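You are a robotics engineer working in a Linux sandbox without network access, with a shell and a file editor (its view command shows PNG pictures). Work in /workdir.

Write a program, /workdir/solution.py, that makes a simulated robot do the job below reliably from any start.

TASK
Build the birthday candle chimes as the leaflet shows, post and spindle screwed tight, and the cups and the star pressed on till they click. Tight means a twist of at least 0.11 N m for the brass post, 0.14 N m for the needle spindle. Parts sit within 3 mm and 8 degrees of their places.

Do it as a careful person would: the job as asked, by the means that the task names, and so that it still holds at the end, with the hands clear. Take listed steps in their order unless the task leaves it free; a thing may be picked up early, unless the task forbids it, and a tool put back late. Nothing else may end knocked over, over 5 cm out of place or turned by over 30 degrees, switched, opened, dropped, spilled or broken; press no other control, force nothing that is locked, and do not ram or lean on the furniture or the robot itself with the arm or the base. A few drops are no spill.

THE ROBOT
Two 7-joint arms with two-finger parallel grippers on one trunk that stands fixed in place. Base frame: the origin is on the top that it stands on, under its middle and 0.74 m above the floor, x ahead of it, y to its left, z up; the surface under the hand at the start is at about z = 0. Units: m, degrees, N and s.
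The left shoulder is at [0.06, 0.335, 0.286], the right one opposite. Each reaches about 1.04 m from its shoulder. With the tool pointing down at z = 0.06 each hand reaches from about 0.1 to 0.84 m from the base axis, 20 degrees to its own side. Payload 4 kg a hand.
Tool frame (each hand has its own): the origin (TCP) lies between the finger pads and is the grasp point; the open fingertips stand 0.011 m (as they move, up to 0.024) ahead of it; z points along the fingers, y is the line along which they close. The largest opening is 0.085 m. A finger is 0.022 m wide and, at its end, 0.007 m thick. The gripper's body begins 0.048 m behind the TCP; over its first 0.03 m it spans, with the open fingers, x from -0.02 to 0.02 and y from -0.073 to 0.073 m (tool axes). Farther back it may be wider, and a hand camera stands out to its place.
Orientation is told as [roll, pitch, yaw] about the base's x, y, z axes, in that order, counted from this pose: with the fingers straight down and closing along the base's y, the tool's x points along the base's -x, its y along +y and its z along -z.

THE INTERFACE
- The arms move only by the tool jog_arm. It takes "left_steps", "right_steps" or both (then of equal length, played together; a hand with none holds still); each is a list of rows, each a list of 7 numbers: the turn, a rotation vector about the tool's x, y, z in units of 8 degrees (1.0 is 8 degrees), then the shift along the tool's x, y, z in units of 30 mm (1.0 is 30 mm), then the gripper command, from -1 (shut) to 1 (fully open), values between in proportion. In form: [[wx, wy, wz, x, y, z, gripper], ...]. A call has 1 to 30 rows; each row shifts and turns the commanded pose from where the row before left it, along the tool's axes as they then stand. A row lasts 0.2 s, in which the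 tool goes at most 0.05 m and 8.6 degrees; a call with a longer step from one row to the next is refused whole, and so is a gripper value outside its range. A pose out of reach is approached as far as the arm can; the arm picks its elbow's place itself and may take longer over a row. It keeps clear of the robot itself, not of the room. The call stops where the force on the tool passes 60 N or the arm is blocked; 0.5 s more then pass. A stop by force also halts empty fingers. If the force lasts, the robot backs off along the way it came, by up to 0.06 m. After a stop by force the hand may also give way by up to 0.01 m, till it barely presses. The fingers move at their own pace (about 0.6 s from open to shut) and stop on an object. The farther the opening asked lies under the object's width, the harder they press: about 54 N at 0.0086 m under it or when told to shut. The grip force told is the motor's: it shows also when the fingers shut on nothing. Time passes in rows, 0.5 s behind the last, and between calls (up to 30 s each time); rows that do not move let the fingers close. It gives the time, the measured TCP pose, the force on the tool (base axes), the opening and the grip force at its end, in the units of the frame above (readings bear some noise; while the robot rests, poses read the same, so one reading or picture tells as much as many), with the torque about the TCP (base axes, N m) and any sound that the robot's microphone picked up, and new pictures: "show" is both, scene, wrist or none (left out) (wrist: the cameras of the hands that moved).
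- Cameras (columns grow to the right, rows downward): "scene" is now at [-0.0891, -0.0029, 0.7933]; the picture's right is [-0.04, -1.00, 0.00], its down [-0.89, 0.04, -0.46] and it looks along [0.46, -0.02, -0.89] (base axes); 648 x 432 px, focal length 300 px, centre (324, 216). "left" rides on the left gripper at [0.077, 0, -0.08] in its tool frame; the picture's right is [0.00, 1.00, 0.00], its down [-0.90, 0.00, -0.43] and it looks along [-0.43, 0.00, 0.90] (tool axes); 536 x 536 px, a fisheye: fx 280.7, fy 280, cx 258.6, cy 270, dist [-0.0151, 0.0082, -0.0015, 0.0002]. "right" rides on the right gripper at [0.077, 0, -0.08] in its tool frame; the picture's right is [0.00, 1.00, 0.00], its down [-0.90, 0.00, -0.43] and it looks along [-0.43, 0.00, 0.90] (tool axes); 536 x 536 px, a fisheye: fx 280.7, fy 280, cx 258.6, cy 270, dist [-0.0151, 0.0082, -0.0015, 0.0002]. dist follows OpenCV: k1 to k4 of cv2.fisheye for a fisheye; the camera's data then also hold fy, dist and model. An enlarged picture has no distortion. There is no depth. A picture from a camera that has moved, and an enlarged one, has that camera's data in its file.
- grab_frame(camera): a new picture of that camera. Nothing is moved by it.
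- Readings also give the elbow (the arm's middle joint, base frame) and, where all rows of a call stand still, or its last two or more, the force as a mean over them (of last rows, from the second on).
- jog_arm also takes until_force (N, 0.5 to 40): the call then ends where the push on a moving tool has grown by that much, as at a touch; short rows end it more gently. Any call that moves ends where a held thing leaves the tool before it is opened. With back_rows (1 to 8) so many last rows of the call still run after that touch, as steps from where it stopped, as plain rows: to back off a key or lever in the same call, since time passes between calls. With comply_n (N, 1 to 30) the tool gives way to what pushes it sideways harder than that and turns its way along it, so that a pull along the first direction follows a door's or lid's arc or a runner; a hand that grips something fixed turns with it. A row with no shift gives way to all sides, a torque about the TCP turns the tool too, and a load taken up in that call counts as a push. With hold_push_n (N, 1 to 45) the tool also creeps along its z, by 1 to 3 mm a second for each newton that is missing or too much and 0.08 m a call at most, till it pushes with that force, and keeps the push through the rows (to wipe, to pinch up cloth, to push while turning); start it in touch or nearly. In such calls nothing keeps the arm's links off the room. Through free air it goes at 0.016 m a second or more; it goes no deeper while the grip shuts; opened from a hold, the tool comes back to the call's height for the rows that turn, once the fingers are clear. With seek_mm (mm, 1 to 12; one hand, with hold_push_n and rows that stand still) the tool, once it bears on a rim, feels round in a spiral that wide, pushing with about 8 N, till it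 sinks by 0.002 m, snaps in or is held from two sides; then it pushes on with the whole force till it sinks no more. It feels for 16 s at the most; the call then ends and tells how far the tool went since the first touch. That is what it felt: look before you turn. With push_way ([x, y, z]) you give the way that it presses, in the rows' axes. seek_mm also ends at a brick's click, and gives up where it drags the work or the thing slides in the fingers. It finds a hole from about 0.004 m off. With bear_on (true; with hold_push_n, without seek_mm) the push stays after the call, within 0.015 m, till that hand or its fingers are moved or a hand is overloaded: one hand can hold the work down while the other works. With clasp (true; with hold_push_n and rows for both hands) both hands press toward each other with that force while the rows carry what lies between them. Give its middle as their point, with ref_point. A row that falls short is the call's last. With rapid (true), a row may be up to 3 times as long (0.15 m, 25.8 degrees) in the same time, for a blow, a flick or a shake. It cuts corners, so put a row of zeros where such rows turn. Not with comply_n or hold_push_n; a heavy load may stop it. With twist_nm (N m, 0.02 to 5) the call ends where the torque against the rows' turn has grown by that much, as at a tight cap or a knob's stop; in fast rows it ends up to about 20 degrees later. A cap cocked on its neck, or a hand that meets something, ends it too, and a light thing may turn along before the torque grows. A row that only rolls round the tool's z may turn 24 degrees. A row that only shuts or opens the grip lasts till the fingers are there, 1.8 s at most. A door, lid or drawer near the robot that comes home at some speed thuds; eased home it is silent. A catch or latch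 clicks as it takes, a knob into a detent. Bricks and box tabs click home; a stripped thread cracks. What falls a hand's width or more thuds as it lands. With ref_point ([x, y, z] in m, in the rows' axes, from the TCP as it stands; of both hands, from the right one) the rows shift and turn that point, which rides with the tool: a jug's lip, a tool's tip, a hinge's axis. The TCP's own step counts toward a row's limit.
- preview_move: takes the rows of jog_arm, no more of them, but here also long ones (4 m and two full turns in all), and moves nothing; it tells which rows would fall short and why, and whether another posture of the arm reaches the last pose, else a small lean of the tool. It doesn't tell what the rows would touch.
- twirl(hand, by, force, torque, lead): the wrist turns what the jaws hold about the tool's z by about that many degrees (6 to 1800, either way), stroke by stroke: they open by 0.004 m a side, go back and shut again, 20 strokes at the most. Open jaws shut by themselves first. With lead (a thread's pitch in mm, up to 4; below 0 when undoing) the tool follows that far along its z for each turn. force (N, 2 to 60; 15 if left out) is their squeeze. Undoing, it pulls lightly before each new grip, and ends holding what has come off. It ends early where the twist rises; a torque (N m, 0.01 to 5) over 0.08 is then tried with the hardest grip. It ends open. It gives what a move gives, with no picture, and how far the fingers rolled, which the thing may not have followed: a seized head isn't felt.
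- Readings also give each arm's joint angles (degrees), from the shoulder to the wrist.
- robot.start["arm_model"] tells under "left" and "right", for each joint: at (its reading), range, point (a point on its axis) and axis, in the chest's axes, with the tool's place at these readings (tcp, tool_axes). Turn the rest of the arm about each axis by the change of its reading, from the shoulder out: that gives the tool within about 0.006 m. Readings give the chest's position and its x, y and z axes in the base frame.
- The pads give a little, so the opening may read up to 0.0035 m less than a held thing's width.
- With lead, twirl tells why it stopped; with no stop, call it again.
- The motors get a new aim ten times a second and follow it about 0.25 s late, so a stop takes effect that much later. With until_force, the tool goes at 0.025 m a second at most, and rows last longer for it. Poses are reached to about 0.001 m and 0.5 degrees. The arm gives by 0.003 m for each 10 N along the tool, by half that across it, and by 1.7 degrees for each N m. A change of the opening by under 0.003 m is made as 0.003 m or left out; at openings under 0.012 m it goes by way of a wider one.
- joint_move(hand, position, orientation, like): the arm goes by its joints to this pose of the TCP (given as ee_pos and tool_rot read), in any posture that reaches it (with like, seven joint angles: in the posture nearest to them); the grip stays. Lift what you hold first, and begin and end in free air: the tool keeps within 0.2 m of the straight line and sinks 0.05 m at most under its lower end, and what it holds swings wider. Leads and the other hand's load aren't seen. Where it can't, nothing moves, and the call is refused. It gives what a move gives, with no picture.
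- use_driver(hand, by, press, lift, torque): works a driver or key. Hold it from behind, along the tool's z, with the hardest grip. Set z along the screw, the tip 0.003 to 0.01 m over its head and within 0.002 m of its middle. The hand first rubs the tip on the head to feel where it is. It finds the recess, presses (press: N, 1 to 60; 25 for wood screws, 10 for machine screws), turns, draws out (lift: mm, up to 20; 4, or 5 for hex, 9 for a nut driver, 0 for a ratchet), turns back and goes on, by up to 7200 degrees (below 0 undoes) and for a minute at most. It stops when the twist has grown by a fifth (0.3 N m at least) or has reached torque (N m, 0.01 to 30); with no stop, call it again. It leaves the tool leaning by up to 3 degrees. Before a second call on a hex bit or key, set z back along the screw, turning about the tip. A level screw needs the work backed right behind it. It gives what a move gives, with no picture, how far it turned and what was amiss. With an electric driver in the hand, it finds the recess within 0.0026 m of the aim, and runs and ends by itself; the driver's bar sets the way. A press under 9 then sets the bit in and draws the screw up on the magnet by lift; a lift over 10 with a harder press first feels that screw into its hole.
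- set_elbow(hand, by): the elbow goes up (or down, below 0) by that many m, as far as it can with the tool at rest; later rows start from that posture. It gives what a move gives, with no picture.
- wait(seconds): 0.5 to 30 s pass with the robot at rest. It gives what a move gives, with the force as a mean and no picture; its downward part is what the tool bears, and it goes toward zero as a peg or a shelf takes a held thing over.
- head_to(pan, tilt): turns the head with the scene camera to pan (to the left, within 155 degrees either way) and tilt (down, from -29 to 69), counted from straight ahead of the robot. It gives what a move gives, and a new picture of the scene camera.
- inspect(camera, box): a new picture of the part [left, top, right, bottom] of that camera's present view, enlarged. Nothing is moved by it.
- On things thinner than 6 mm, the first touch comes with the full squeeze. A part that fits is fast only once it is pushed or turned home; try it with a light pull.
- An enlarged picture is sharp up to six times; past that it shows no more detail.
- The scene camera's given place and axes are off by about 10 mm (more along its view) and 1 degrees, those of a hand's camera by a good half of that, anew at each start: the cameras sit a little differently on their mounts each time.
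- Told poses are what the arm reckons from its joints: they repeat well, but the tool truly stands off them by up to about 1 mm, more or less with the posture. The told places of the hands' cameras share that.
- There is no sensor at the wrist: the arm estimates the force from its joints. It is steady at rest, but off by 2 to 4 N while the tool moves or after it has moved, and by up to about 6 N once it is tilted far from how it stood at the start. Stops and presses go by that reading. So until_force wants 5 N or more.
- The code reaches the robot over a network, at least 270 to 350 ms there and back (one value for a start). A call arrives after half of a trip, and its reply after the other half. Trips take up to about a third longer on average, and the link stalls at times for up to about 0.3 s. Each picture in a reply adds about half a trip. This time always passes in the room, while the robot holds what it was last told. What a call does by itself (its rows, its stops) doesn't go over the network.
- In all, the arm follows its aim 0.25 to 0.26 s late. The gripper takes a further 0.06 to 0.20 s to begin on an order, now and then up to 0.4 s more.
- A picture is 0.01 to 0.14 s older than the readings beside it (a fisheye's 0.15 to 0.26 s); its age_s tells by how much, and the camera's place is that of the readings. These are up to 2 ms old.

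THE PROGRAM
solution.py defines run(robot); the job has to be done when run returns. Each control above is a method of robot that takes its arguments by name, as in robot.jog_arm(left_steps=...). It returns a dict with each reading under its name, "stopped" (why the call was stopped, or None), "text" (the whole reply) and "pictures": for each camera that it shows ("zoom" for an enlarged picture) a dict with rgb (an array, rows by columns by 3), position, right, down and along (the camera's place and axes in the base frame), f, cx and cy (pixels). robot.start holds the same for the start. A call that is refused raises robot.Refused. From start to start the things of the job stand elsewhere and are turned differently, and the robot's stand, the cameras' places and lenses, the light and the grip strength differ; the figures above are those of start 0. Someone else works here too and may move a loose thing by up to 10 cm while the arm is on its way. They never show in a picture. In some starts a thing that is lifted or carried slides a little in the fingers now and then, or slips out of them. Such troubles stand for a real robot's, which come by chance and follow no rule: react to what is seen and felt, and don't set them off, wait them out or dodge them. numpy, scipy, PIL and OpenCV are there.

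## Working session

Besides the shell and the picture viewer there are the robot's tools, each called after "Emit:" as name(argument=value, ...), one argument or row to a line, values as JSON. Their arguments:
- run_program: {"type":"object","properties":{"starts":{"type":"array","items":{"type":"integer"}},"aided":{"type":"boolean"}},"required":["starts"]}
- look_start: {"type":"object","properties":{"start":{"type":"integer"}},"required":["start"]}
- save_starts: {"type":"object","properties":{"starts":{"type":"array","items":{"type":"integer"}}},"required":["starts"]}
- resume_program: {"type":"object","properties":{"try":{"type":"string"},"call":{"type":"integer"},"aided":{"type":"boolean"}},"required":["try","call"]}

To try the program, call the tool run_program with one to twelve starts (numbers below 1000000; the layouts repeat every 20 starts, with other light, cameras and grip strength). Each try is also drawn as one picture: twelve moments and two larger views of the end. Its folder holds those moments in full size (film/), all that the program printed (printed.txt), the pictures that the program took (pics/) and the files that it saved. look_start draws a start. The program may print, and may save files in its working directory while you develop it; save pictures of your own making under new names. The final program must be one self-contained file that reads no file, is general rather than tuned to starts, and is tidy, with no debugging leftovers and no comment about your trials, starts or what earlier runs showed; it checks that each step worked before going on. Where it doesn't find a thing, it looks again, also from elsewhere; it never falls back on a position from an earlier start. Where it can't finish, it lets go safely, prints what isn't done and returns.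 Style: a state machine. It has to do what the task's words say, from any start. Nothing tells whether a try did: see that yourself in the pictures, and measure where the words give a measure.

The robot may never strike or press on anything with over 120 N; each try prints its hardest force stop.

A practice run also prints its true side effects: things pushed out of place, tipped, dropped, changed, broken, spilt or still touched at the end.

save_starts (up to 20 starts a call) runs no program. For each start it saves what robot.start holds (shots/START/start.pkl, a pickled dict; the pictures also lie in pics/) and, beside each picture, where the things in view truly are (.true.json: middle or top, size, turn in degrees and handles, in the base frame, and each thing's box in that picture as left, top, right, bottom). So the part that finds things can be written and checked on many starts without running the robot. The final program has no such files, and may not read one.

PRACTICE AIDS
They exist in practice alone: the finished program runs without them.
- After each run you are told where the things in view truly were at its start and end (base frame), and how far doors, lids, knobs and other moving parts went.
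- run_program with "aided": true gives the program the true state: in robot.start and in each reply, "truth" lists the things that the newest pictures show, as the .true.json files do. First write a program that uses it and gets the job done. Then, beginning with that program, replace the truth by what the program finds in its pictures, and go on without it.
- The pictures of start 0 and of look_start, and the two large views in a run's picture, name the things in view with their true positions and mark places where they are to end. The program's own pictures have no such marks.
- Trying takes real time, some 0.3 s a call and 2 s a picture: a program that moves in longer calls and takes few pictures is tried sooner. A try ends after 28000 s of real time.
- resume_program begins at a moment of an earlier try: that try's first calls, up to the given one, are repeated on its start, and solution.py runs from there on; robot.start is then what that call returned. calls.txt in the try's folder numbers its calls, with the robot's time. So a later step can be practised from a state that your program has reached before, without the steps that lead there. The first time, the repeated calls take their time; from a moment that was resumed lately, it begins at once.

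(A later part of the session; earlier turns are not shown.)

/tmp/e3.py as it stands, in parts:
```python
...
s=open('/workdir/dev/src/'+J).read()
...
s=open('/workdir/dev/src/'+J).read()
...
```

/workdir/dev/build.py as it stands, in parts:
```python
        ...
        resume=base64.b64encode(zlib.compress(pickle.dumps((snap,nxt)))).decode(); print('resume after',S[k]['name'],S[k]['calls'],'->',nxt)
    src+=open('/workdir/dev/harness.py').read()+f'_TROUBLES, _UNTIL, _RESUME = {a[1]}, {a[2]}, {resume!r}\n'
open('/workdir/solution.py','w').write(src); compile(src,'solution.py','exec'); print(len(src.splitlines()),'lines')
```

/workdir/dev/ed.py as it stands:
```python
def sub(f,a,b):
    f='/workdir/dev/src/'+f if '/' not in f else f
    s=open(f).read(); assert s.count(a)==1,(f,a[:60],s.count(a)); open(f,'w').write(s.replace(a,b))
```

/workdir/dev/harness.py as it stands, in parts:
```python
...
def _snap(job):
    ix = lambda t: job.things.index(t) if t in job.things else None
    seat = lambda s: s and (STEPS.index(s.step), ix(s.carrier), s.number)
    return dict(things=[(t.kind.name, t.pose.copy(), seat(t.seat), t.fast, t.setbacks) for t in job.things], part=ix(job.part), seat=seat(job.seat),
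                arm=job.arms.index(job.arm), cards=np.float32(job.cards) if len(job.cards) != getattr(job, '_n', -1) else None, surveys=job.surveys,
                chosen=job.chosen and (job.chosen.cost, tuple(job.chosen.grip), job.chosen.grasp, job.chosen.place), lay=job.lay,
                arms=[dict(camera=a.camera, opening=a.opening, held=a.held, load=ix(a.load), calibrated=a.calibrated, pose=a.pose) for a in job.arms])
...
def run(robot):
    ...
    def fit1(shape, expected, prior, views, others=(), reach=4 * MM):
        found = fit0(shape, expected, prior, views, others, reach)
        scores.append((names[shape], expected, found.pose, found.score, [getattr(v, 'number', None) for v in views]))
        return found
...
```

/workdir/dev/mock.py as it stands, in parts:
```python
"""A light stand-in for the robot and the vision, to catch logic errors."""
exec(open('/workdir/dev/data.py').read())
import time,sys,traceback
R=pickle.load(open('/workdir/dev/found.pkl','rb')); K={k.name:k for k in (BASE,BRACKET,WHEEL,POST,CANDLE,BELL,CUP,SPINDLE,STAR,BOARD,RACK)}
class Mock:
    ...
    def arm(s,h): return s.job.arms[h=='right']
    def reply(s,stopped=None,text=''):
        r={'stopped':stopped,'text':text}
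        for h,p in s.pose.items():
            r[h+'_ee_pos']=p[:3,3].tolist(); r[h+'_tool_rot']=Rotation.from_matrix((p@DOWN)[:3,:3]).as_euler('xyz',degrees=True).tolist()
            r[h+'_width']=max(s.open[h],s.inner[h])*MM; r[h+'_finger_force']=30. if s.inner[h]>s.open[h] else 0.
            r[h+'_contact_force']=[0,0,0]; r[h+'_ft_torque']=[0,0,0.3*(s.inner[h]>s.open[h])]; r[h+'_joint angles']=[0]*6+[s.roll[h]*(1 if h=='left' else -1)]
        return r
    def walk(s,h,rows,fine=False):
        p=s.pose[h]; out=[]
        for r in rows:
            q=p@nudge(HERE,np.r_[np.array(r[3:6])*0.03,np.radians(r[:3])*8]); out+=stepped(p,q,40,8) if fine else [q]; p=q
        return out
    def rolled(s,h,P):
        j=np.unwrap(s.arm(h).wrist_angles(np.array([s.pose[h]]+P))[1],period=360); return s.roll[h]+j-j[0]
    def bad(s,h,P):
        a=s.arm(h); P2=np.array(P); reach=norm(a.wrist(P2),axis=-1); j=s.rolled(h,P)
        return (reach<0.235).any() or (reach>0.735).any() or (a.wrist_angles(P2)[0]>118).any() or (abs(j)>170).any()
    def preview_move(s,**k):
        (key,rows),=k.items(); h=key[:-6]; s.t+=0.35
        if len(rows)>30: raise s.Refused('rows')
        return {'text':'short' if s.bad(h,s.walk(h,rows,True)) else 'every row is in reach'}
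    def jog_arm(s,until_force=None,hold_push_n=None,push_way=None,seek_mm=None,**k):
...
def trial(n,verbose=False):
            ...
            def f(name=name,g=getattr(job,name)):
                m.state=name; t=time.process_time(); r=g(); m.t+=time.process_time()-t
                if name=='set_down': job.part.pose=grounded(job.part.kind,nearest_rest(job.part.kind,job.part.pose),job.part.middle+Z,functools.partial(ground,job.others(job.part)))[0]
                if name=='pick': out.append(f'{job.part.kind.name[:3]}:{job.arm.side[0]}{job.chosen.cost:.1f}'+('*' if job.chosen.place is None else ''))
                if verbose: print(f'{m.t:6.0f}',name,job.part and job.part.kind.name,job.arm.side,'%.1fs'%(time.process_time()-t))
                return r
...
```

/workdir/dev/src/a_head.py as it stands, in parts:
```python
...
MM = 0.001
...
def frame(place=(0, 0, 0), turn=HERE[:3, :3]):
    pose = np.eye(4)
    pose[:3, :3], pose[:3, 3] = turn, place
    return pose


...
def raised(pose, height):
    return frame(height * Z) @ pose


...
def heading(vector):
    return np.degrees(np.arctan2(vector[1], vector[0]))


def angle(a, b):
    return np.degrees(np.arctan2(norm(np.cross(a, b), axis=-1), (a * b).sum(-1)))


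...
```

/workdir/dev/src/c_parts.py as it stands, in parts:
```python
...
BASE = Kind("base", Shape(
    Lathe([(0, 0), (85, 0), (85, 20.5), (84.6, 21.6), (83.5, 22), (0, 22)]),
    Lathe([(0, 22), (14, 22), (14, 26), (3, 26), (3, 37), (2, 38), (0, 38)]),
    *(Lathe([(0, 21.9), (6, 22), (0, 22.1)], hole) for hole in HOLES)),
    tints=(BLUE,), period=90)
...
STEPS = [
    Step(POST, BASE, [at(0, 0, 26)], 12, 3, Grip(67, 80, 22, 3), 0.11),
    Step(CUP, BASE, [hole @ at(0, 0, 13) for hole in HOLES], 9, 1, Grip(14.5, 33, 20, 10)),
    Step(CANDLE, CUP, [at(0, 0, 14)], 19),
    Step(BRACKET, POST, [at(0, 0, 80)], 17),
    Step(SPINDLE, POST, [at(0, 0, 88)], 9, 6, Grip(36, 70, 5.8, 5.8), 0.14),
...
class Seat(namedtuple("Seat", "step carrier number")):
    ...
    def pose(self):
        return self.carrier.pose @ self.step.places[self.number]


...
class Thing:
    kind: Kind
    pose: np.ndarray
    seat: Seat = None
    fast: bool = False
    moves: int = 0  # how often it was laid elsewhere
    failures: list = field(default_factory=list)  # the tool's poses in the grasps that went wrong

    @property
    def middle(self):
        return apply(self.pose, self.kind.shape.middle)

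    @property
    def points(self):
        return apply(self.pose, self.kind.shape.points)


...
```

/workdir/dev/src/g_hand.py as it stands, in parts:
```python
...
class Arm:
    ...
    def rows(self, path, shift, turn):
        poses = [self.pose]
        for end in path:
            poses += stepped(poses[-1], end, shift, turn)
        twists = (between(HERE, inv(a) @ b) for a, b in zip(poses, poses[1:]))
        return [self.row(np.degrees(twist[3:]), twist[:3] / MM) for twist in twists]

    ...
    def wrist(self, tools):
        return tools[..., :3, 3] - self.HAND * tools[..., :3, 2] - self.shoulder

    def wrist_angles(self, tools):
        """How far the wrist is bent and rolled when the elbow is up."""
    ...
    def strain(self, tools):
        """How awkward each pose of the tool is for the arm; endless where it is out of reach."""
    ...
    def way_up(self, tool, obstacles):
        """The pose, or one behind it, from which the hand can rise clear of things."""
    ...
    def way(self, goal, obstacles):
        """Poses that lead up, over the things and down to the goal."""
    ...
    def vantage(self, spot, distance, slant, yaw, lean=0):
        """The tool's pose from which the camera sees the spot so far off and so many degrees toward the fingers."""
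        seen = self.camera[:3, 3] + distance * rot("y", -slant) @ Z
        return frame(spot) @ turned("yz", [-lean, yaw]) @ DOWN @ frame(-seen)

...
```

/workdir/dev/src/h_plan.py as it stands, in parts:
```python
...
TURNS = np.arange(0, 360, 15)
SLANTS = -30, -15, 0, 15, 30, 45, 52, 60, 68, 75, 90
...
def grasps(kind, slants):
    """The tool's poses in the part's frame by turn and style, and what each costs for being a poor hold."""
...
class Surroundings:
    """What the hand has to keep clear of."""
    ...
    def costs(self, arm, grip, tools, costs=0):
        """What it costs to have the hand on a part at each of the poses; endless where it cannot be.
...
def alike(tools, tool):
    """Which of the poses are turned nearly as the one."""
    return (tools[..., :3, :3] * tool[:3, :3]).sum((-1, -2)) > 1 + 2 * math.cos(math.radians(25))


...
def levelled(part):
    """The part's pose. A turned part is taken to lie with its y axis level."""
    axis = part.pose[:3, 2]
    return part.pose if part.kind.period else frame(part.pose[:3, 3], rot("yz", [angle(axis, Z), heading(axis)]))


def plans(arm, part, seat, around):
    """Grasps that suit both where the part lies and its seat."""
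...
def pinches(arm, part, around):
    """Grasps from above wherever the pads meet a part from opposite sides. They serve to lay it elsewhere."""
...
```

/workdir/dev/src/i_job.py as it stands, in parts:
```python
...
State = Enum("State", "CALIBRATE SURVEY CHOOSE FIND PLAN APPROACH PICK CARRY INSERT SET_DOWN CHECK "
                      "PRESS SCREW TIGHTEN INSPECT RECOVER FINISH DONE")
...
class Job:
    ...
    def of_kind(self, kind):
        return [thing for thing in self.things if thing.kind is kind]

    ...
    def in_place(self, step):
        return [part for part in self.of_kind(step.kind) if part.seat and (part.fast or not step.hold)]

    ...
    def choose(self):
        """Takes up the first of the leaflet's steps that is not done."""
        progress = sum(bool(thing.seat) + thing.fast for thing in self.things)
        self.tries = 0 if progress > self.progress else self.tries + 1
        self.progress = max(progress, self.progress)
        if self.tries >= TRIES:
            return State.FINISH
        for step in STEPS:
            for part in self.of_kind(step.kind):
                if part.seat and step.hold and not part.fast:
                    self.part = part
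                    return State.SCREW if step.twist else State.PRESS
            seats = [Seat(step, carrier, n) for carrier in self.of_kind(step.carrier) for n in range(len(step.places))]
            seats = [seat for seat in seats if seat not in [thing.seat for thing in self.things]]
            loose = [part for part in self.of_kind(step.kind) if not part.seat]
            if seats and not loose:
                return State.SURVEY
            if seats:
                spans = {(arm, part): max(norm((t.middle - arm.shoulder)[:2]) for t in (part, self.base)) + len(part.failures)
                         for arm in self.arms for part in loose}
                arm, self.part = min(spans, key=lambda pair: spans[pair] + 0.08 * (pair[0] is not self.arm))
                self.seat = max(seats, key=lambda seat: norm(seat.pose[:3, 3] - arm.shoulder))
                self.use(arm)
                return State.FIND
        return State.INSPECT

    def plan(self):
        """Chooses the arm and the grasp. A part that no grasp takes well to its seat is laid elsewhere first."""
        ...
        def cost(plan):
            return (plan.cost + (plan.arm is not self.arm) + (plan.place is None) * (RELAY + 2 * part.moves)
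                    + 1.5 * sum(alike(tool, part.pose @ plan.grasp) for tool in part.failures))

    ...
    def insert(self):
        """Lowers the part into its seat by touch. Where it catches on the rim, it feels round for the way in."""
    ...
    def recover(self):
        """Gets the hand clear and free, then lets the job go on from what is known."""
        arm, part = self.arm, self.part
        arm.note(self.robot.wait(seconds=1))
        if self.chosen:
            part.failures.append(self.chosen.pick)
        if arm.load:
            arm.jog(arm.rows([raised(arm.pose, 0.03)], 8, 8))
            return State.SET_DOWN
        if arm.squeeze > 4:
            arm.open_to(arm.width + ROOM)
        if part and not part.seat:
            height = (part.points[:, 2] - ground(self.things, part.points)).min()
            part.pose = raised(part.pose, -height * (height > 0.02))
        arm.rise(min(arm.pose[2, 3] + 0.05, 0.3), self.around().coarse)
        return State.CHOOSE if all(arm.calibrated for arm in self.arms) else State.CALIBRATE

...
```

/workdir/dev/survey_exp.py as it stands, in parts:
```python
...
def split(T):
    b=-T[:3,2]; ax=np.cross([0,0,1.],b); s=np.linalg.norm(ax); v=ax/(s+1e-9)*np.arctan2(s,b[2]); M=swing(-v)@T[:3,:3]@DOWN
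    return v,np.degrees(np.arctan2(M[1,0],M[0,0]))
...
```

```bash
cd /workdir; cat > /tmp/e.py <<'E'
import sys; sys.path.insert(0,'/workdir/dev')
from ed import sub
sub('i_job.py','''        if self.chosen:
            part.failures.append(self.chosen.pick)
''','''        if self.chosen:
            part.failures.append(self.chosen.grasp)
            self.chosen = None
''')
sub('i_job.py','alike(tool, part.pose @ plan.grasp) for tool in part.failures','alike(failure, plan.grasp) for failure in part.failures')
sub('i_job.py','''        self.progress = max(progress, self.progress)
''','''        self.progress, self.chosen = max(progress, self.progress), None
''')
sub('c_parts.py',"# the tool's poses in the grasps that went wrong","# the grasps that went wrong")
H='/workdir/dev/harness.py'
sub(H,'t.fast, t.setbacks)','t.fast, t.moves)')
sub(H,'''        scores.append((names[shape], expected''','''        scores.append((names.get(shape, 'base'), expected''')
M='/workdir/dev/mock.py'
sub(M,"'stopped':stopped,'text':text}","'stopped':stopped,'text':text}; s.job and None")
E
python3 /tmp/e.py; export OMP_NUM_THREADS=1; (python3 dev/mock.py 1 2 3 4 5 6 7 8 9 10 > /tmp/m1.txt 2>&1 &) ; timeout 570 python3 dev/mock.py 11 12 13 14 15 16 17 18 19 > /tmp/m2.txt 2>&1; cat /tmp/m1.txt /tmp/m2.txt | cut -c1-260
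```

```text
   unwind in calibrate
   !! gap -9 mm in carry wheel row 0 23 pt [ 0.364 -0.477  0.086] local [-0.054  0.005  0.076] lean 7
1 pos:r0.1 cup:r0.4 cup:r3.5 cup:r0.1 cup:r0.6 can:r0.0 can:r0.0 can:r0.0 can:r0.0 bra:l2.4 spi:l4.2 bel:r1.6 bel:l1.5 whe:r0.5 sta:l0.9* sta:l4.2 robot 1164s calls 369 pics 148 real 127s
   !! gap -4 mm in carry bracket row 20 21 pt [ 0.222 -0.095  0.122] local [-0.018  0.     0.046] lean 30
plan: there is no way to grasp the spindle
   unwind in find
plan: there is no way to grasp the spindle
   unwind in find
plan: there is no way to grasp the spindle
   unwind in find
plan: there is no way to grasp the spindle
   unwind in find
plan: there is no way to grasp the spindle
   unwind in find
plan: there is no way to grasp the spindle
   unwind in finish
Not done: spindle, 1 of 1.
Not done: bell, 2 of 2.
Not done: wheel, 1 of 1.
Not done: star, 1 of 1.
2 pos:r0.6 cup:r1.0 cup:l0.4 cup:l0.2 cup:r2.5 can:r0.0 can:r0.1 can:l0.1 can:l0.1 bra:l4.3 robot 785s calls 230 pics 116 real 95s
   unwind in calibrate
   !! gap -3 mm in carry wheel row 0 23 pt [ 0.367 -0.315  0.078] local [-0.044  0.059  0.086] lean 7
   !! out of reach in choose
   unwind in choose
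3 pos:r0.0 cup:r3.4 cup:l0.4 cup:l0.4 cup:l1.1 can:l0.2 can:l0.7 can:l0.5 can:l0.6 bra:l1.5 spi:l5.4 bel:r1.5 bel:r4.6 whe:r0.2 sta:l1.0* sta:r5.1 robot 1166s calls 368 pics 148 real 109s
Not done: spindle, 1 of 1.
Not done: bell, 2 of 2.
Not done: wheel, 1 of 1.
Not done: star, 1 of 1.
4 pos:r0.1 cup:l2.2 cup:l2.4 cup:l1.8 cup:l1.2 can:l0.3 can:l0.1 can:l0.9 can:l0.2 bra:r2.6 spi:l1.6* spi:l1.7* spi:l1.7* spi:l1.7* spi:l1.7* spi:l1.7* spi:l1.7* spi:l1.7* spi:l1.7* spi:l1.7* spi:l1.7* spi:l1.7* robot 1196s calls 351 pics 140 real 100s
Not done: spindle, 1 of 1.
Not done: bell, 2 of 2.
Not done: wheel, 1 of 1.
Not done: star, 1 of 1.
5 pos:r0.0 cup:r0.5 cup:r4.9 cup:l0.4 cup:l0.6 can:l0.7 can:l0.1 can:l0.8 can:l0.4 bra:l1.8 spi:l2.7* spi:l1.8* spi:l1.8* spi:l1.8* spi:l1.8* spi:l1.8* spi:l1.8* spi:l1.8* spi:l1.8* spi:l1.8* spi:l1.8* spi:l1.8* robot 1271s calls 368 pics 140 real 99s
   unwind in calibrate
   !! gap -3 mm in carry wheel row 0 23 pt [ 0.393 -0.388  0.092] local [-0.06  -0.026  0.075] lean 7
11 pos:r0.0 cup:r0.3 cup:r0.2 cup:l0.2 cup:l6.2 can:l0.1 can:l0.0 can:l0.0 can:l0.0 bra:l1.6 spi:l1.9* spi:r4.8 bel:l1.5 bel:l2.6 whe:r0.2 sta:r0.8* sta:r6.5 robot 1222s calls 382 pics 151 real 133s
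   unwind in carry
12 pos:r0.0 cup:r0.2 cup:r0.3 cup:r0.1 cup:r1.9 can:l0.0 can:l0.2 can:l0.0 can:l0.0 bra:l1.6 spi:l4.8 bel:l1.5 bel:r0.8 whe:r0.4 sta:l6.6 robot 1158s calls 360 pics 145 real 112s
   unwind in calibrate
   !! gap -20 mm in carry wheel row 0 23 pt [ 0.358 -0.298  0.092] local [ 0.03  -0.035  0.069] lean 7
13 pos:r0.0 cup:r0.2 cup:r2.3 cup:l0.4 cup:l0.4 can:l0.1 can:l0.0 can:l0.1 can:l0.0 bra:l1.6 spi:r5.9 bel:l1.7 bel:r1.5 whe:r0.3 sta:l0.8* sta:l5.5 robot 1148s calls 369 pics 148 real 109s
   unwind in calibrate
   !! gap 2 mm in carry wheel row 0 15 pt [ 0.402 -0.283  0.092] local [-0.002  0.001  0.091] lean 0
14 pos:r0.0 cup:r0.1 cup:r0.1 cup:l3.8 cup:l0.3 can:l0.1 can:l0.0 can:l0.0 can:l0.0 bra:l1.7 spi:r4.7 bel:l3.3 bel:l1.8 whe:r0.2 sta:r0.7* sta:l0.9* sta:r4.4 robot 1183s calls 378 pics 151 real 108s
   !! gap -20 mm in carry wheel row 0 23 pt [ 0.391 -0.316  0.092] local [ 0.042 -0.038  0.069] lean 7
plan: there is no way to grasp the star
   unwind in find
plan: there is no way to grasp the star
   unwind in find
plan: there is no way to grasp the star
   unwind in find
plan: there is no way to grasp the star
   unwind in find
plan: there is no way to grasp the star
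   unwind in find
plan: there is no way to grasp the star
   unwind in finish
Not done: star, 1 of 1.
15 pos:r0.0 cup:r0.2 cup:l0.9 cup:l3.6 cup:l0.5 can:l0.0 can:l0.1 can:l0.1 can:l0.1 bra:r2.3 spi:r4.1 bel:r2.0 bel:l1.5 whe:r0.3 robot 1068s calls 343 pics 146 real 89s
```

```bash
cd /workdir; pkill -f mock.py; cat /tmp/m1.txt /tmp/m2.txt | grep -E "^[0-9]+ " | cut -c1-230; cat > /tmp/sp.py <<'E'
exec(open('/workdir/dev/mock.py').read().split("if __name__")[0])
def scene(n,upto):
    T=[Thing(K[k],p.copy()) for k,p in R[n][0]]; base=next(t for t in T if t.kind is BASE)
    for step in STEPS:
        if step.kind is upto: break
        seats=[Seat(step,c,i) for c in T if c.kind is step.carrier for i in range(len(step.places))]
        for t,s in zip([t for t in T if t.kind is step.kind],seats): t.seat=s; t.pose=s.pose.copy()
    part=next(t for t in T if t.kind is upto); seat=Seat(step,next(c for c in T if c.kind is step.carrier),0)
    m=Mock(n); arms=Arm(m,'left'),Arm(m,'right')
    for a in arms: a.roll=0
    return T,part,seat,arms,Surroundings([t for t in T if t is not part],R[n][1])
if __name__=='__main__':
  for n in map(int,sys.argv[2:]):
    T,part,seat,arms,around=scene(n,K[sys.argv[1]])
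    print(n,'base',seat.pose[:2,3],'yaw %.0f'%heading(seat.pose[:,0]),'part',part.middle,'axis %.0f'%heading(part.pose[:,2]),'wall %.2f'%around.wall)
    for a in arms:
        grip,(tools,costs)=part.kind.grip,grasps(part.kind,SLANTS)
        picks,places=levelled(part)@tools,raised(seat.pose,seat.step.loose*MM)@tools
        pk=around.costs(a,grip,picks,costs); pl=around.costs(a,grip,places)
        sl=np.round(angle(tools[0,:,:3,2],-Z)*np.sign(-tools[0,:,0,2]+1e-9))
        print('  ',a.side,' '.join(f'{s:.0f}:{pk[:,sl==s].min():.1f}/{pl[:,sl==s].min():.1f}' for s in np.unique(sl) if s>10),'| best',[round(p.cost,1) for p in plans(a,part,seat,around)][:2],'pinch',[round(p.cost,1) for p in pinches(a,part,around)][:2])
E
OMP_NUM_THREADS=1 python3 /tmp/sp.py spindle 2 4 5 12 2>&1 | sed 's/np.float64//g' | cut -c1-260
```

```text
1 pos:r0.1 cup:r0.4 cup:r3.5 cup:r0.1 cup:r0.6 can:r0.0 can:r0.0 can:r0.0 can:r0.0 bra:l2.4 spi:l4.2 bel:r1.6 bel:l1.5 whe:r0.5 sta:l0.9* sta:l4.2 robot 1164s calls 369 pics 148 real 127s
2 pos:r0.6 cup:r1.0 cup:l0.4 cup:l0.2 cup:r2.5 can:r0.0 can:r0.1 can:l0.1 can:l0.1 bra:l4.3 robot 785s calls 230 pics 116 real 95s
3 pos:r0.0 cup:r3.4 cup:l0.4 cup:l0.4 cup:l1.1 can:l0.2 can:l0.7 can:l0.5 can:l0.6 bra:l1.5 spi:l5.4 bel:r1.5 bel:r4.6 whe:r0.2 sta:l1.0* sta:r5.1 robot 1166s calls 368 pics 148 real 109s
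4 pos:r0.1 cup:l2.2 cup:l2.4 cup:l1.8 cup:l1.2 can:l0.3 can:l0.1 can:l0.9 can:l0.2 bra:r2.6 spi:l1.6* spi:l1.7* spi:l1.7* spi:l1.7* spi:l1.7* spi:l1.7* spi:l1.7* spi:l1.7* spi:l1.7* spi:l1.7* spi:l1.7* spi:l1.7* robot 1196s calls 
5 pos:r0.0 cup:r0.5 cup:r4.9 cup:l0.4 cup:l0.6 can:l0.7 can:l0.1 can:l0.8 can:l0.4 bra:l1.8 spi:l2.7* spi:l1.8* spi:l1.8* spi:l1.8* spi:l1.8* spi:l1.8* spi:l1.8* spi:l1.8* spi:l1.8* spi:l1.8* spi:l1.8* spi:l1.8* robot 1271s calls 
6 pos:r0.0 cup:r0.1 cup:l1.9 cup:l0.1 cup:r1.1 can:r0.1 can:l0.0 can:l0.0 can:l0.0 bra:l1.6 spi:r3.0* spi:r4.6 bel:l1.9 bel:r1.6 whe:l0.9 sta:r1.3* sta:r5.4 robot 1186s calls 382 pics 151 real 85s
7 pos:r0.0 cup:r0.3 cup:r0.3 cup:l0.4 cup:l0.2 can:l0.0 can:l0.0 can:l0.2 can:l0.0 bra:l1.6 spi:l4.1 bel:r5.2 bel:l1.6 whe:r0.3 sta:r0.7* sta:r6.3 robot 1129s calls 366 pics 148 real 81s
8 pos:r0.0 cup:r0.2 cup:l1.9 cup:l1.1 cup:l0.7 can:l0.0 can:l0.0 can:l0.0 can:l0.0 bra:r2.6 spi:r4.5 bel:l1.5 bel:l1.5 whe:r0.5 sta:r5.3 robot 1065s calls 350 pics 145 real 73s
9 pos:r0.0 cup:r0.3 cup:l1.9 cup:l3.4 cup:l1.1 can:l0.0 can:l0.4 can:l0.0 can:l0.5 bra:r2.1 spi:r2.1* spi:l5.1 bel:l1.7 bel:l1.5 whe:r0.3 sta:r5.2 robot 1173s calls 369 pics 148 real 95s
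10 pos:r0.5 cup:r0.3 cup:r1.2 cup:r0.5 cup:l4.3 can:l0.0 can:l0.2 can:l0.1 can:l0.5 bra:l1.6 robot 825s calls 237 pics 116 real 107s
11 pos:r0.0 cup:r0.3 cup:r0.2 cup:l0.2 cup:l6.2 can:l0.1 can:l0.0 can:l0.0 can:l0.0 bra:l1.6 spi:l1.9* spi:r4.8 bel:l1.5 bel:l2.6 whe:r0.2 sta:r0.8* sta:r6.5 robot 1222s calls 382 pics 151 real 133s
12 pos:r0.0 cup:r0.2 cup:r0.3 cup:r0.1 cup:r1.9 can:l0.0 can:l0.2 can:l0.0 can:l0.0 bra:l1.6 spi:l4.8 bel:l1.5 bel:r0.8 whe:r0.4 sta:l6.6 robot 1158s calls 360 pics 145 real 112s
13 pos:r0.0 cup:r0.2 cup:r2.3 cup:l0.4 cup:l0.4 can:l0.1 can:l0.0 can:l0.1 can:l0.0 bra:l1.6 spi:r5.9 bel:l1.7 bel:r1.5 whe:r0.3 sta:l0.8* sta:l5.5 robot 1148s calls 369 pics 148 real 109s
14 pos:r0.0 cup:r0.1 cup:r0.1 cup:l3.8 cup:l0.3 can:l0.1 can:l0.0 can:l0.0 can:l0.0 bra:l1.7 spi:r4.7 bel:l3.3 bel:l1.8 whe:r0.2 sta:r0.7* sta:l0.9* sta:r4.4 robot 1183s calls 378 pics 151 real 108s
15 pos:r0.0 cup:r0.2 cup:l0.9 cup:l3.6 cup:l0.5 can:l0.0 can:l0.1 can:l0.1 can:l0.1 bra:r2.3 spi:r4.1 bel:r2.0 bel:l1.5 whe:r0.3 robot 1068s calls 343 pics 146 real 89s
2 base [ 0.219 -0.096] yaw 4 part [ 0.415 -0.465  0.016] axis 0 wall 0.66
   left 15:inf/0.1 30:inf/0.4 45:inf/1.1 52:inf/1.6 60:inf/2.1 68:inf/3.9 75:inf/5.3 90:inf/inf | best [] pinch []
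   right 15:inf/0.1 30:inf/0.6 45:inf/2.1 52:inf/2.7 60:inf/3.3 68:3.2/inf 75:3.3/5.5 90:2.3/inf | best [] pinch []
4 base [0.176 0.052] yaw 24 part [0.47  0.186 0.011] axis 74 wall 0.71
   left 15:inf/0.1 30:inf/0.6 45:inf/1.9 52:2.6/2.5 60:0.8/3.1 68:0.5/5.1 75:0.3/inf 90:0.1/inf | best [(5.0)] pinch [(1.6), (1.7)]
   right 15:inf/0.1 30:inf/0.4 45:inf/1.4 52:inf/1.9 60:inf/2.4 68:inf/3.5 75:4.6/4.9 90:0.2/inf | best [] pinch [(1.6), (1.7)]
5 base [0.254 0.047] yaw 2 part [ 0.138 -0.107  0.008] axis -52 wall 0.66
   left 15:inf/0.1 30:inf/0.4 45:inf/1.7 52:3.4/2.2 60:1.2/2.8 68:0.8/4.8 75:0.4/4.9 90:0.9/inf | best [(5.7)] pinch [(2.7), (3.1)]
   right 15:inf/0.1 30:inf/0.4 45:inf/1.2 52:inf/1.7 60:4.4/2.3 68:3.5/3.6 75:2.7/inf 90:1.2/inf | best [(9.4)] pinch [(4.5), (5.1)]
12 base [ 0.335 -0.045] yaw 1 part [ 0.191 -0.097  0.011] axis 99 wall 0.70
   left 15:inf/0.1 30:inf/0.4 45:inf/1.1 52:4.1/1.5 60:1.7/2.1 68:0.6/3.1 75:1.0/4.0 90:1.5/inf | best [(4.7)] pinch [(1.8), (2.0)]
   right 15:inf/0.1 30:inf/0.4 45:inf/1.4 52:1.7/1.9 60:0.9/2.6 68:0.6/3.4 75:0.4/4.4 90:0.2/inf | best [(4.3)] pinch [(4.4), (4.6)]
```

```bash
cd /workdir; cat > /tmp/sp2.py <<'E'
src=open('/tmp/sp.py').read().split("if __name__=='__main__':\n  for")[0]; exec(src)
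for n in map(int,sys.argv[2:]):
    T,part,seat,arms,around=scene(n,K[sys.argv[1]]); m=Mock(n); 
    class J: pass
    m.job=J(); m.job.arms=arms
    print(n,'pose',part.middle,'tilt %.0f'%angle(part.pose[:3,2],Z),'low %.4f'%part.points[:,2].min())
    for a in arms:
        h=a.side; a.pose=m.pose[h]=a.vantage(part.middle,0.26,0,180+heading(part.middle-a.shoulder)); a.roll=m.roll[h]=a.wrist_angles(a.pose)[1]; a.width=31
        for p in plans(a,part,seat,around):
            for name,g in (('pick',part.pose@p.grasp),('place',p.place)):
                path=a.way(g,around.coarse); P=np.array(m.walk(h,a.rows(path,1000,90),True))
                reach=norm(a.wrist(P),axis=-1); j=m.rolled(h,list(P))
                print('  ',h,'%.1f'%p.cost,name,'lean %.0f'%angle(g[:3,2],-Z),'wrist',a.wrist(g)+a.shoulder,'back %.0f'%(norm(a.way_up(g,around.coarse)[:3,3]-g[:3,3])*1e3),'top %.2f'%P[:,2,3].max(),'reach %.2f-%.2f'%(reach.min(),reach.max()),'bend %.0f'%a.wrist_angles(P)[0].max(),'roll %.0f %.0f'%(j.min(),j.max()),'BAD'*bool(m.bad(h,list(P))))
E
OMP_NUM_THREADS=1 python3 /tmp/sp2.py spindle 2 4 5 10 2>&1 | cut -c1-200; grep -A3 "^9 " /tmp/m1.txt | cut -c1-200
```

```text
2 pose [ 0.415 -0.465  0.016] tilt 103 low 0.0038
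4 pose [0.47  0.186 0.011] tilt 102 low -0.0003
   left 5.0 pick lean 42 wrist [0.522 0.368 0.259] back 60 top 0.18 reach 0.42-0.49 bend 69 roll -41 -0 
   left 5.0 place lean 60 wrist [0.433 0.168 0.297] back 20 top 0.19 reach 0.41-0.42 bend 81 roll -0 163 
5 pose [ 0.138 -0.107  0.008] tilt 97 low 0.0003
   left 5.7 pick lean 37 wrist [ 0.239 -0.236  0.276] back 20 top 0.17 reach 0.44-0.62 bend 97 roll -18 0 
   left 5.7 place lean 60 wrist [ 0.12  -0.205  0.294] back 40 top 0.19 reach 0.43-0.57 bend 103 roll -159 0 
   right 9.4 pick lean 40 wrist [ 0.296 -0.187  0.269] back 0 top 0.18 reach 0.25-0.30 bend 54 roll -0 51 
   right 9.4 place lean 60 wrist [ 0.407 -0.197  0.291] back 20 top 0.18 reach 0.27-0.38 bend 68 roll -163 -0 
10 pose [ 0.283 -0.32   0.02 ] tilt 97 low 0.0123
   right 7.1 pick lean 22 wrist [ 0.32  -0.401  0.329] back 40 top 0.19 reach 0.26-0.32 bend 52 roll 0 33 
   right 7.1 place lean 75 wrist [ 0.299 -0.411  0.214] back 20 top 0.20 reach 0.23-0.27 bend 70 roll 0 172 BAD
9 pos:r0.0 cup:r0.3 cup:l1.9 cup:l3.4 cup:l1.1 can:l0.0 can:l0.4 can:l0.0 can:l0.5 bra:r2.1 spi:r2.1* spi:l5.1 bel:l1.7 bel:l1.5 whe:r0.3 sta:r5.2 robot 1173s calls 369 pics 148 real 95s
   unwind in calibrate
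plan: there is no way to grasp the spindle
   unwind in choose
```

```bash
cd /workdir; cat > /tmp/e.py <<'E'
import sys; sys.path.insert(0,'/workdir/dev')
from ed import sub
M='/workdir/dev/mock.py'
sub(M,"""                if name=='set_down':""","""                if name=='survey' and os.environ.get('ONLY'):
                    for step in STEPS:
                        if step.kind.name==os.environ['ONLY']: break
                        seats=[Seat(step,c,i) for c in job.things if c.kind is step.carrier for i in range(len(step.places))]
                        for t_,s_ in zip(job.of_kind(step.kind),seats): t_.seat=s_; t_.pose=s_.pose.copy(); t_.fast=bool(step.hold)
                if name=='choose' and os.environ.get('ONLY') and len(job.in_place(next(s for s in STEPS if s.kind.name==os.environ['ONLY'])))==K[os.environ['ONLY']].count: return State.DONE
                if name=='set_down':""")
sub(M,"""        return {'text':'short' if s.bad(h,s.walk(h,rows,True)) else 'every row is in reach'}""",
"""        P=s.walk(h,rows,True); bad=s.bad(h,P)
        if bad and os.environ.get('WHY'): a=s.arm(h); r=norm(a.wrist(np.array(P)),axis=-1); j=s.rolled(h,P); print('     no',s.state,h,'reach %.2f-%.2f bend %.0f roll %.0f..%.0f (%.0f) end'%(r.min(),r.max(),a.wrist_angles(np.array(P))[0].max(),j.min(),j.max(),s.roll[h]),P[-1][:3,3],'roll %.0f'%a.wrist_angles(P[-1])[1])
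        return {'text':'short' if bad else 'every row is in reach'}""")
E
python3 /tmp/e.py; export OMP_NUM_THREADS=1; ONLY=spindle WHY=1 timeout 300 python3 dev/mock.py 4 2>&1 | head -40 | cut -c1-170
```

```text
    59 calibrate None left 0.6s
    83 survey None right 0.3s
    88 choose spindle left 0.2s
    95 find spindle left 0.6s
     no plan left reach 0.41-0.46 bend 77 roll 99..183 (99) end [0.189 0.058 0.142] roll 163
    98 plan spindle left 2.4s
   105 approach spindle left 0.3s
   113 pick spindle left 0.1s
   125 set_down spindle left 1.0s
   125 choose spindle left 0.0s
   129 find spindle left 0.5s
     no plan left reach 0.40-0.47 bend 75 roll -29..179 (-29) end [0.192 0.06  0.143] roll 159
     no plan right reach 0.55-0.70 bend 125 roll -64..-9 (-64) end [0.409 0.003 0.029] roll -9
   141 plan spindle left 2.2s
   150 approach spindle left 0.3s
   157 pick spindle left 0.1s
   168 set_down spindle left 0.9s
   168 choose spindle left 0.0s
   173 find spindle left 0.5s
     no plan left reach 0.40-0.54 bend 75 roll 136..179 (136) end [0.192 0.06  0.143] roll 159
     no plan right reach 0.55-0.70 bend 125 roll -64..-9 (-64) end [0.409 0.003 0.029] roll -9
   184 plan spindle left 2.1s
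   193 approach spindle left 0.2s
   200 pick spindle left 0.0s
   210 set_down spindle left 0.6s
   210 choose spindle left 0.0s
   215 find spindle left 0.3s
     no plan left reach 0.40-0.54 bend 75 roll 136..179 (136) end [0.192 0.06  0.143] roll 159
     no plan right reach 0.55-0.70 bend 125 roll -64..-9 (-64) end [0.409 0.003 0.029] roll -9
   226 plan spindle left 1.7s
   235 approach spindle left 0.1s
   242 pick spindle left 0.1s
   252 set_down spindle left 0.6s
   252 choose spindle left 0.0s
   257 find spindle left 0.3s
     no plan left reach 0.40-0.54 bend 75 roll 136..179 (136) end [0.192 0.06  0.143] roll 159
     no plan right reach 0.55-0.70 bend 125 roll -64..-9 (-64) end [0.409 0.003 0.029] roll -9
   269 plan spindle left 2.3s
   277 approach spindle left 0.3s
   284 pick spindle left 0.1s
```

```bash
cd /workdir; cat > /tmp/sp3.py <<'E'
src=open('/tmp/sp.py').read().split("if __name__=='__main__':\n  for")[0]; exec(src)
f=lambda c:' '.join('  . ' if not np.isfinite(x) else '%4.1f'%min(x,99) for x in c)
for n in map(int,sys.argv[2:]):
    T,part,seat,arms,around=scene(n,K[sys.argv[1]]); print(n,seat.pose[:2,3],'yaw %.0f'%heading(seat.pose[:,0])); seatp=frame(seat.pose[:3,3]+seat.step.loose*MM*Z)
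    print(' '*22,f(TURNS/10))
    for a in arms:
        grip,(tools,costs)=part.kind.grip,grasps(part.kind,SLANTS)
        sl=np.round(angle(tools[0,:,:3,2],-Z)*np.sign(-tools[0,:,0,2]+1e-9))
        for s in (52,60):
            P=seatp@tools[:,sl==s]
            print(f'{a.side:5s} {s} arm only     ',f(a.strain(P).min(1)))
            print(f'{a.side:5s} {s} with things  ',f(around.costs(a,grip,P,costs[:,sl==s]).min(1)))
E
OMP_NUM_THREADS=1 python3 /tmp/sp3.py spindle 4 2 10 2>&1 | cut -c1-200
```

```text
4 [0.176 0.052] yaw 24
                        0.0  1.5  3.0  4.5  6.0  7.5  9.0 10.5 12.0 13.5 15.0 16.5 18.0 19.5 21.0 22.5 24.0 25.5 27.0 28.5 30.0 31.5 33.0 34.5
left  52 arm only       1.5  1.4  1.5  1.8   .    .    .    .    .    .    .    .    .    .    .    .    .    .    .    .    .    .    .   1.7
left  52 with things    2.9  2.8  2.9  3.3   .    .    .    .    .    .    .    .    .    .    .    .    .    .    .    .    .    .    .   3.7
left  60 arm only       1.7  1.7  1.9   .    .    .    .    .    .    .    .    .    .    .    .    .    .    .    .    .    .    .    .   2.0
left  60 with things    4.3  3.9  3.7   .    .    .    .    .    .    .    .    .    .    .    .    .    .    .    .    .    .    .    .   5.5
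right 52 arm only       0.9  1.2  2.1  3.4   .    .    .   4.0   .    .    .    .    .    .    .    .    .    .    .    .   1.8  1.1  0.9  0.8
right 52 with things    2.2  2.6  3.6  4.9   .    .    .   5.5   .    .    .    .    .    .    .    .    .    .    .    .   3.3  2.5  2.3  2.8
right 60 arm only       1.1  1.8  3.1   .    .    .    .    .    .    .    .    .    .    .    .    .    .    .    .    .    .   1.7  1.2  1.0
right 60 with things    3.6  4.0  5.0   .    .    .    .    .    .    .    .    .    .    .    .    .    .    .    .    .    .   3.6  3.1  4.4
2 [ 0.219 -0.096] yaw 4
                        0.0  1.5  3.0  4.5  6.0  7.5  9.0 10.5 12.0 13.5 15.0 16.5 18.0 19.5 21.0 22.5 24.0 25.5 27.0 28.5 30.0 31.5 33.0 34.5
left  52 arm only       0.7  0.5  0.5  0.7  1.0  2.0   .    .    .    .    .    .    .    .    .    .   3.3   .    .    .    .    .    .   1.7
left  52 with things    2.1  1.8  1.9  2.7  2.5  4.0   .    .    .    .    .    .    .    .    .    .   4.8   .    .    .    .    .    .   3.1
left  60 arm only       1.2  0.7  0.8  1.1  1.8   .    .    .    .    .    .    .    .    .    .    .    .    .    .    .    .    .    .   2.6
left  60 with things    2.9  3.0  3.4  4.4  3.7   .    .    .    .    .    .    .    .    .    .    .    .    .    .    .    .    .    .   5.0
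right 52 arm only       1.8   .    .    .    .    .    .   2.2  2.9   .    .    .    .    .    .    .    .    .    .    .    .   1.7  1.6  1.6
right 52 with things    3.1   .    .    .    .    .    .   3.5  4.3   .    .    .    .    .    .    .    .    .    .    .    .   3.6  3.1  3.0
right 60 arm only       2.0   .    .    .    .    .    .    .   3.4   .    .    .    .    .    .    .    .    .    .    .    .    .   1.9  1.8
right 60 with things    3.7   .    .    .    .    .    .    .   5.2   .    .    .    .    .    .    .    .    .    .    .    .    .   4.9  4.2
10 [ 0.239 -0.1  ] yaw -4
                        0.0  1.5  3.0  4.5  6.0  7.5  9.0 10.5 12.0 13.5 15.0 16.5 18.0 19.5 21.0 22.5 24.0 25.5 27.0 28.5 30.0 31.5 33.0 34.5
left  52 arm only       0.8  0.5  0.5  0.6  0.9  1.6   .    .    .    .    .    .    .    .    .   2.7  2.8   .    .    .    .    .    .   2.0
left  52 with things    2.2  1.8  2.0  2.4  2.3  3.0   .    .    .    .    .    .    .    .    .   5.1  4.2   .    .    .    .    .    .   3.4
left  60 arm only       1.4  0.6  0.7  1.0  1.6   .    .    .    .    .    .    .    .    .    .    .    .    .    .    .    .    .    .    . 
left  60 with things    3.5  3.0  3.7  3.6  3.4   .    .    .    .    .    .    .    .    .    .    .    .    .    .    .    .    .    .    . 
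right 52 arm only       1.8   .    .    .    .    .    .   1.9  2.4  3.5   .    .    .    .    .    .    .    .    .    .   1.9  1.6  1.5  1.6
right 52 with things    3.1   .    .    .    .    .    .   3.3  3.8  5.5   .    .    .    .    .    .    .    .    .    .   3.8  3.6  2.9  2.9
right 60 arm only       2.0   .    .    .    .    .    .   2.2  2.8   .    .    .    .    .    .    .    .    .    .    .    .   2.0  1.8  1.8
right 60 with things    4.2   .    .    .    .    .    .   4.0  4.7   .    .    .    .    .    .    .    .    .    .    .    .   5.4  4.4  4.1
```

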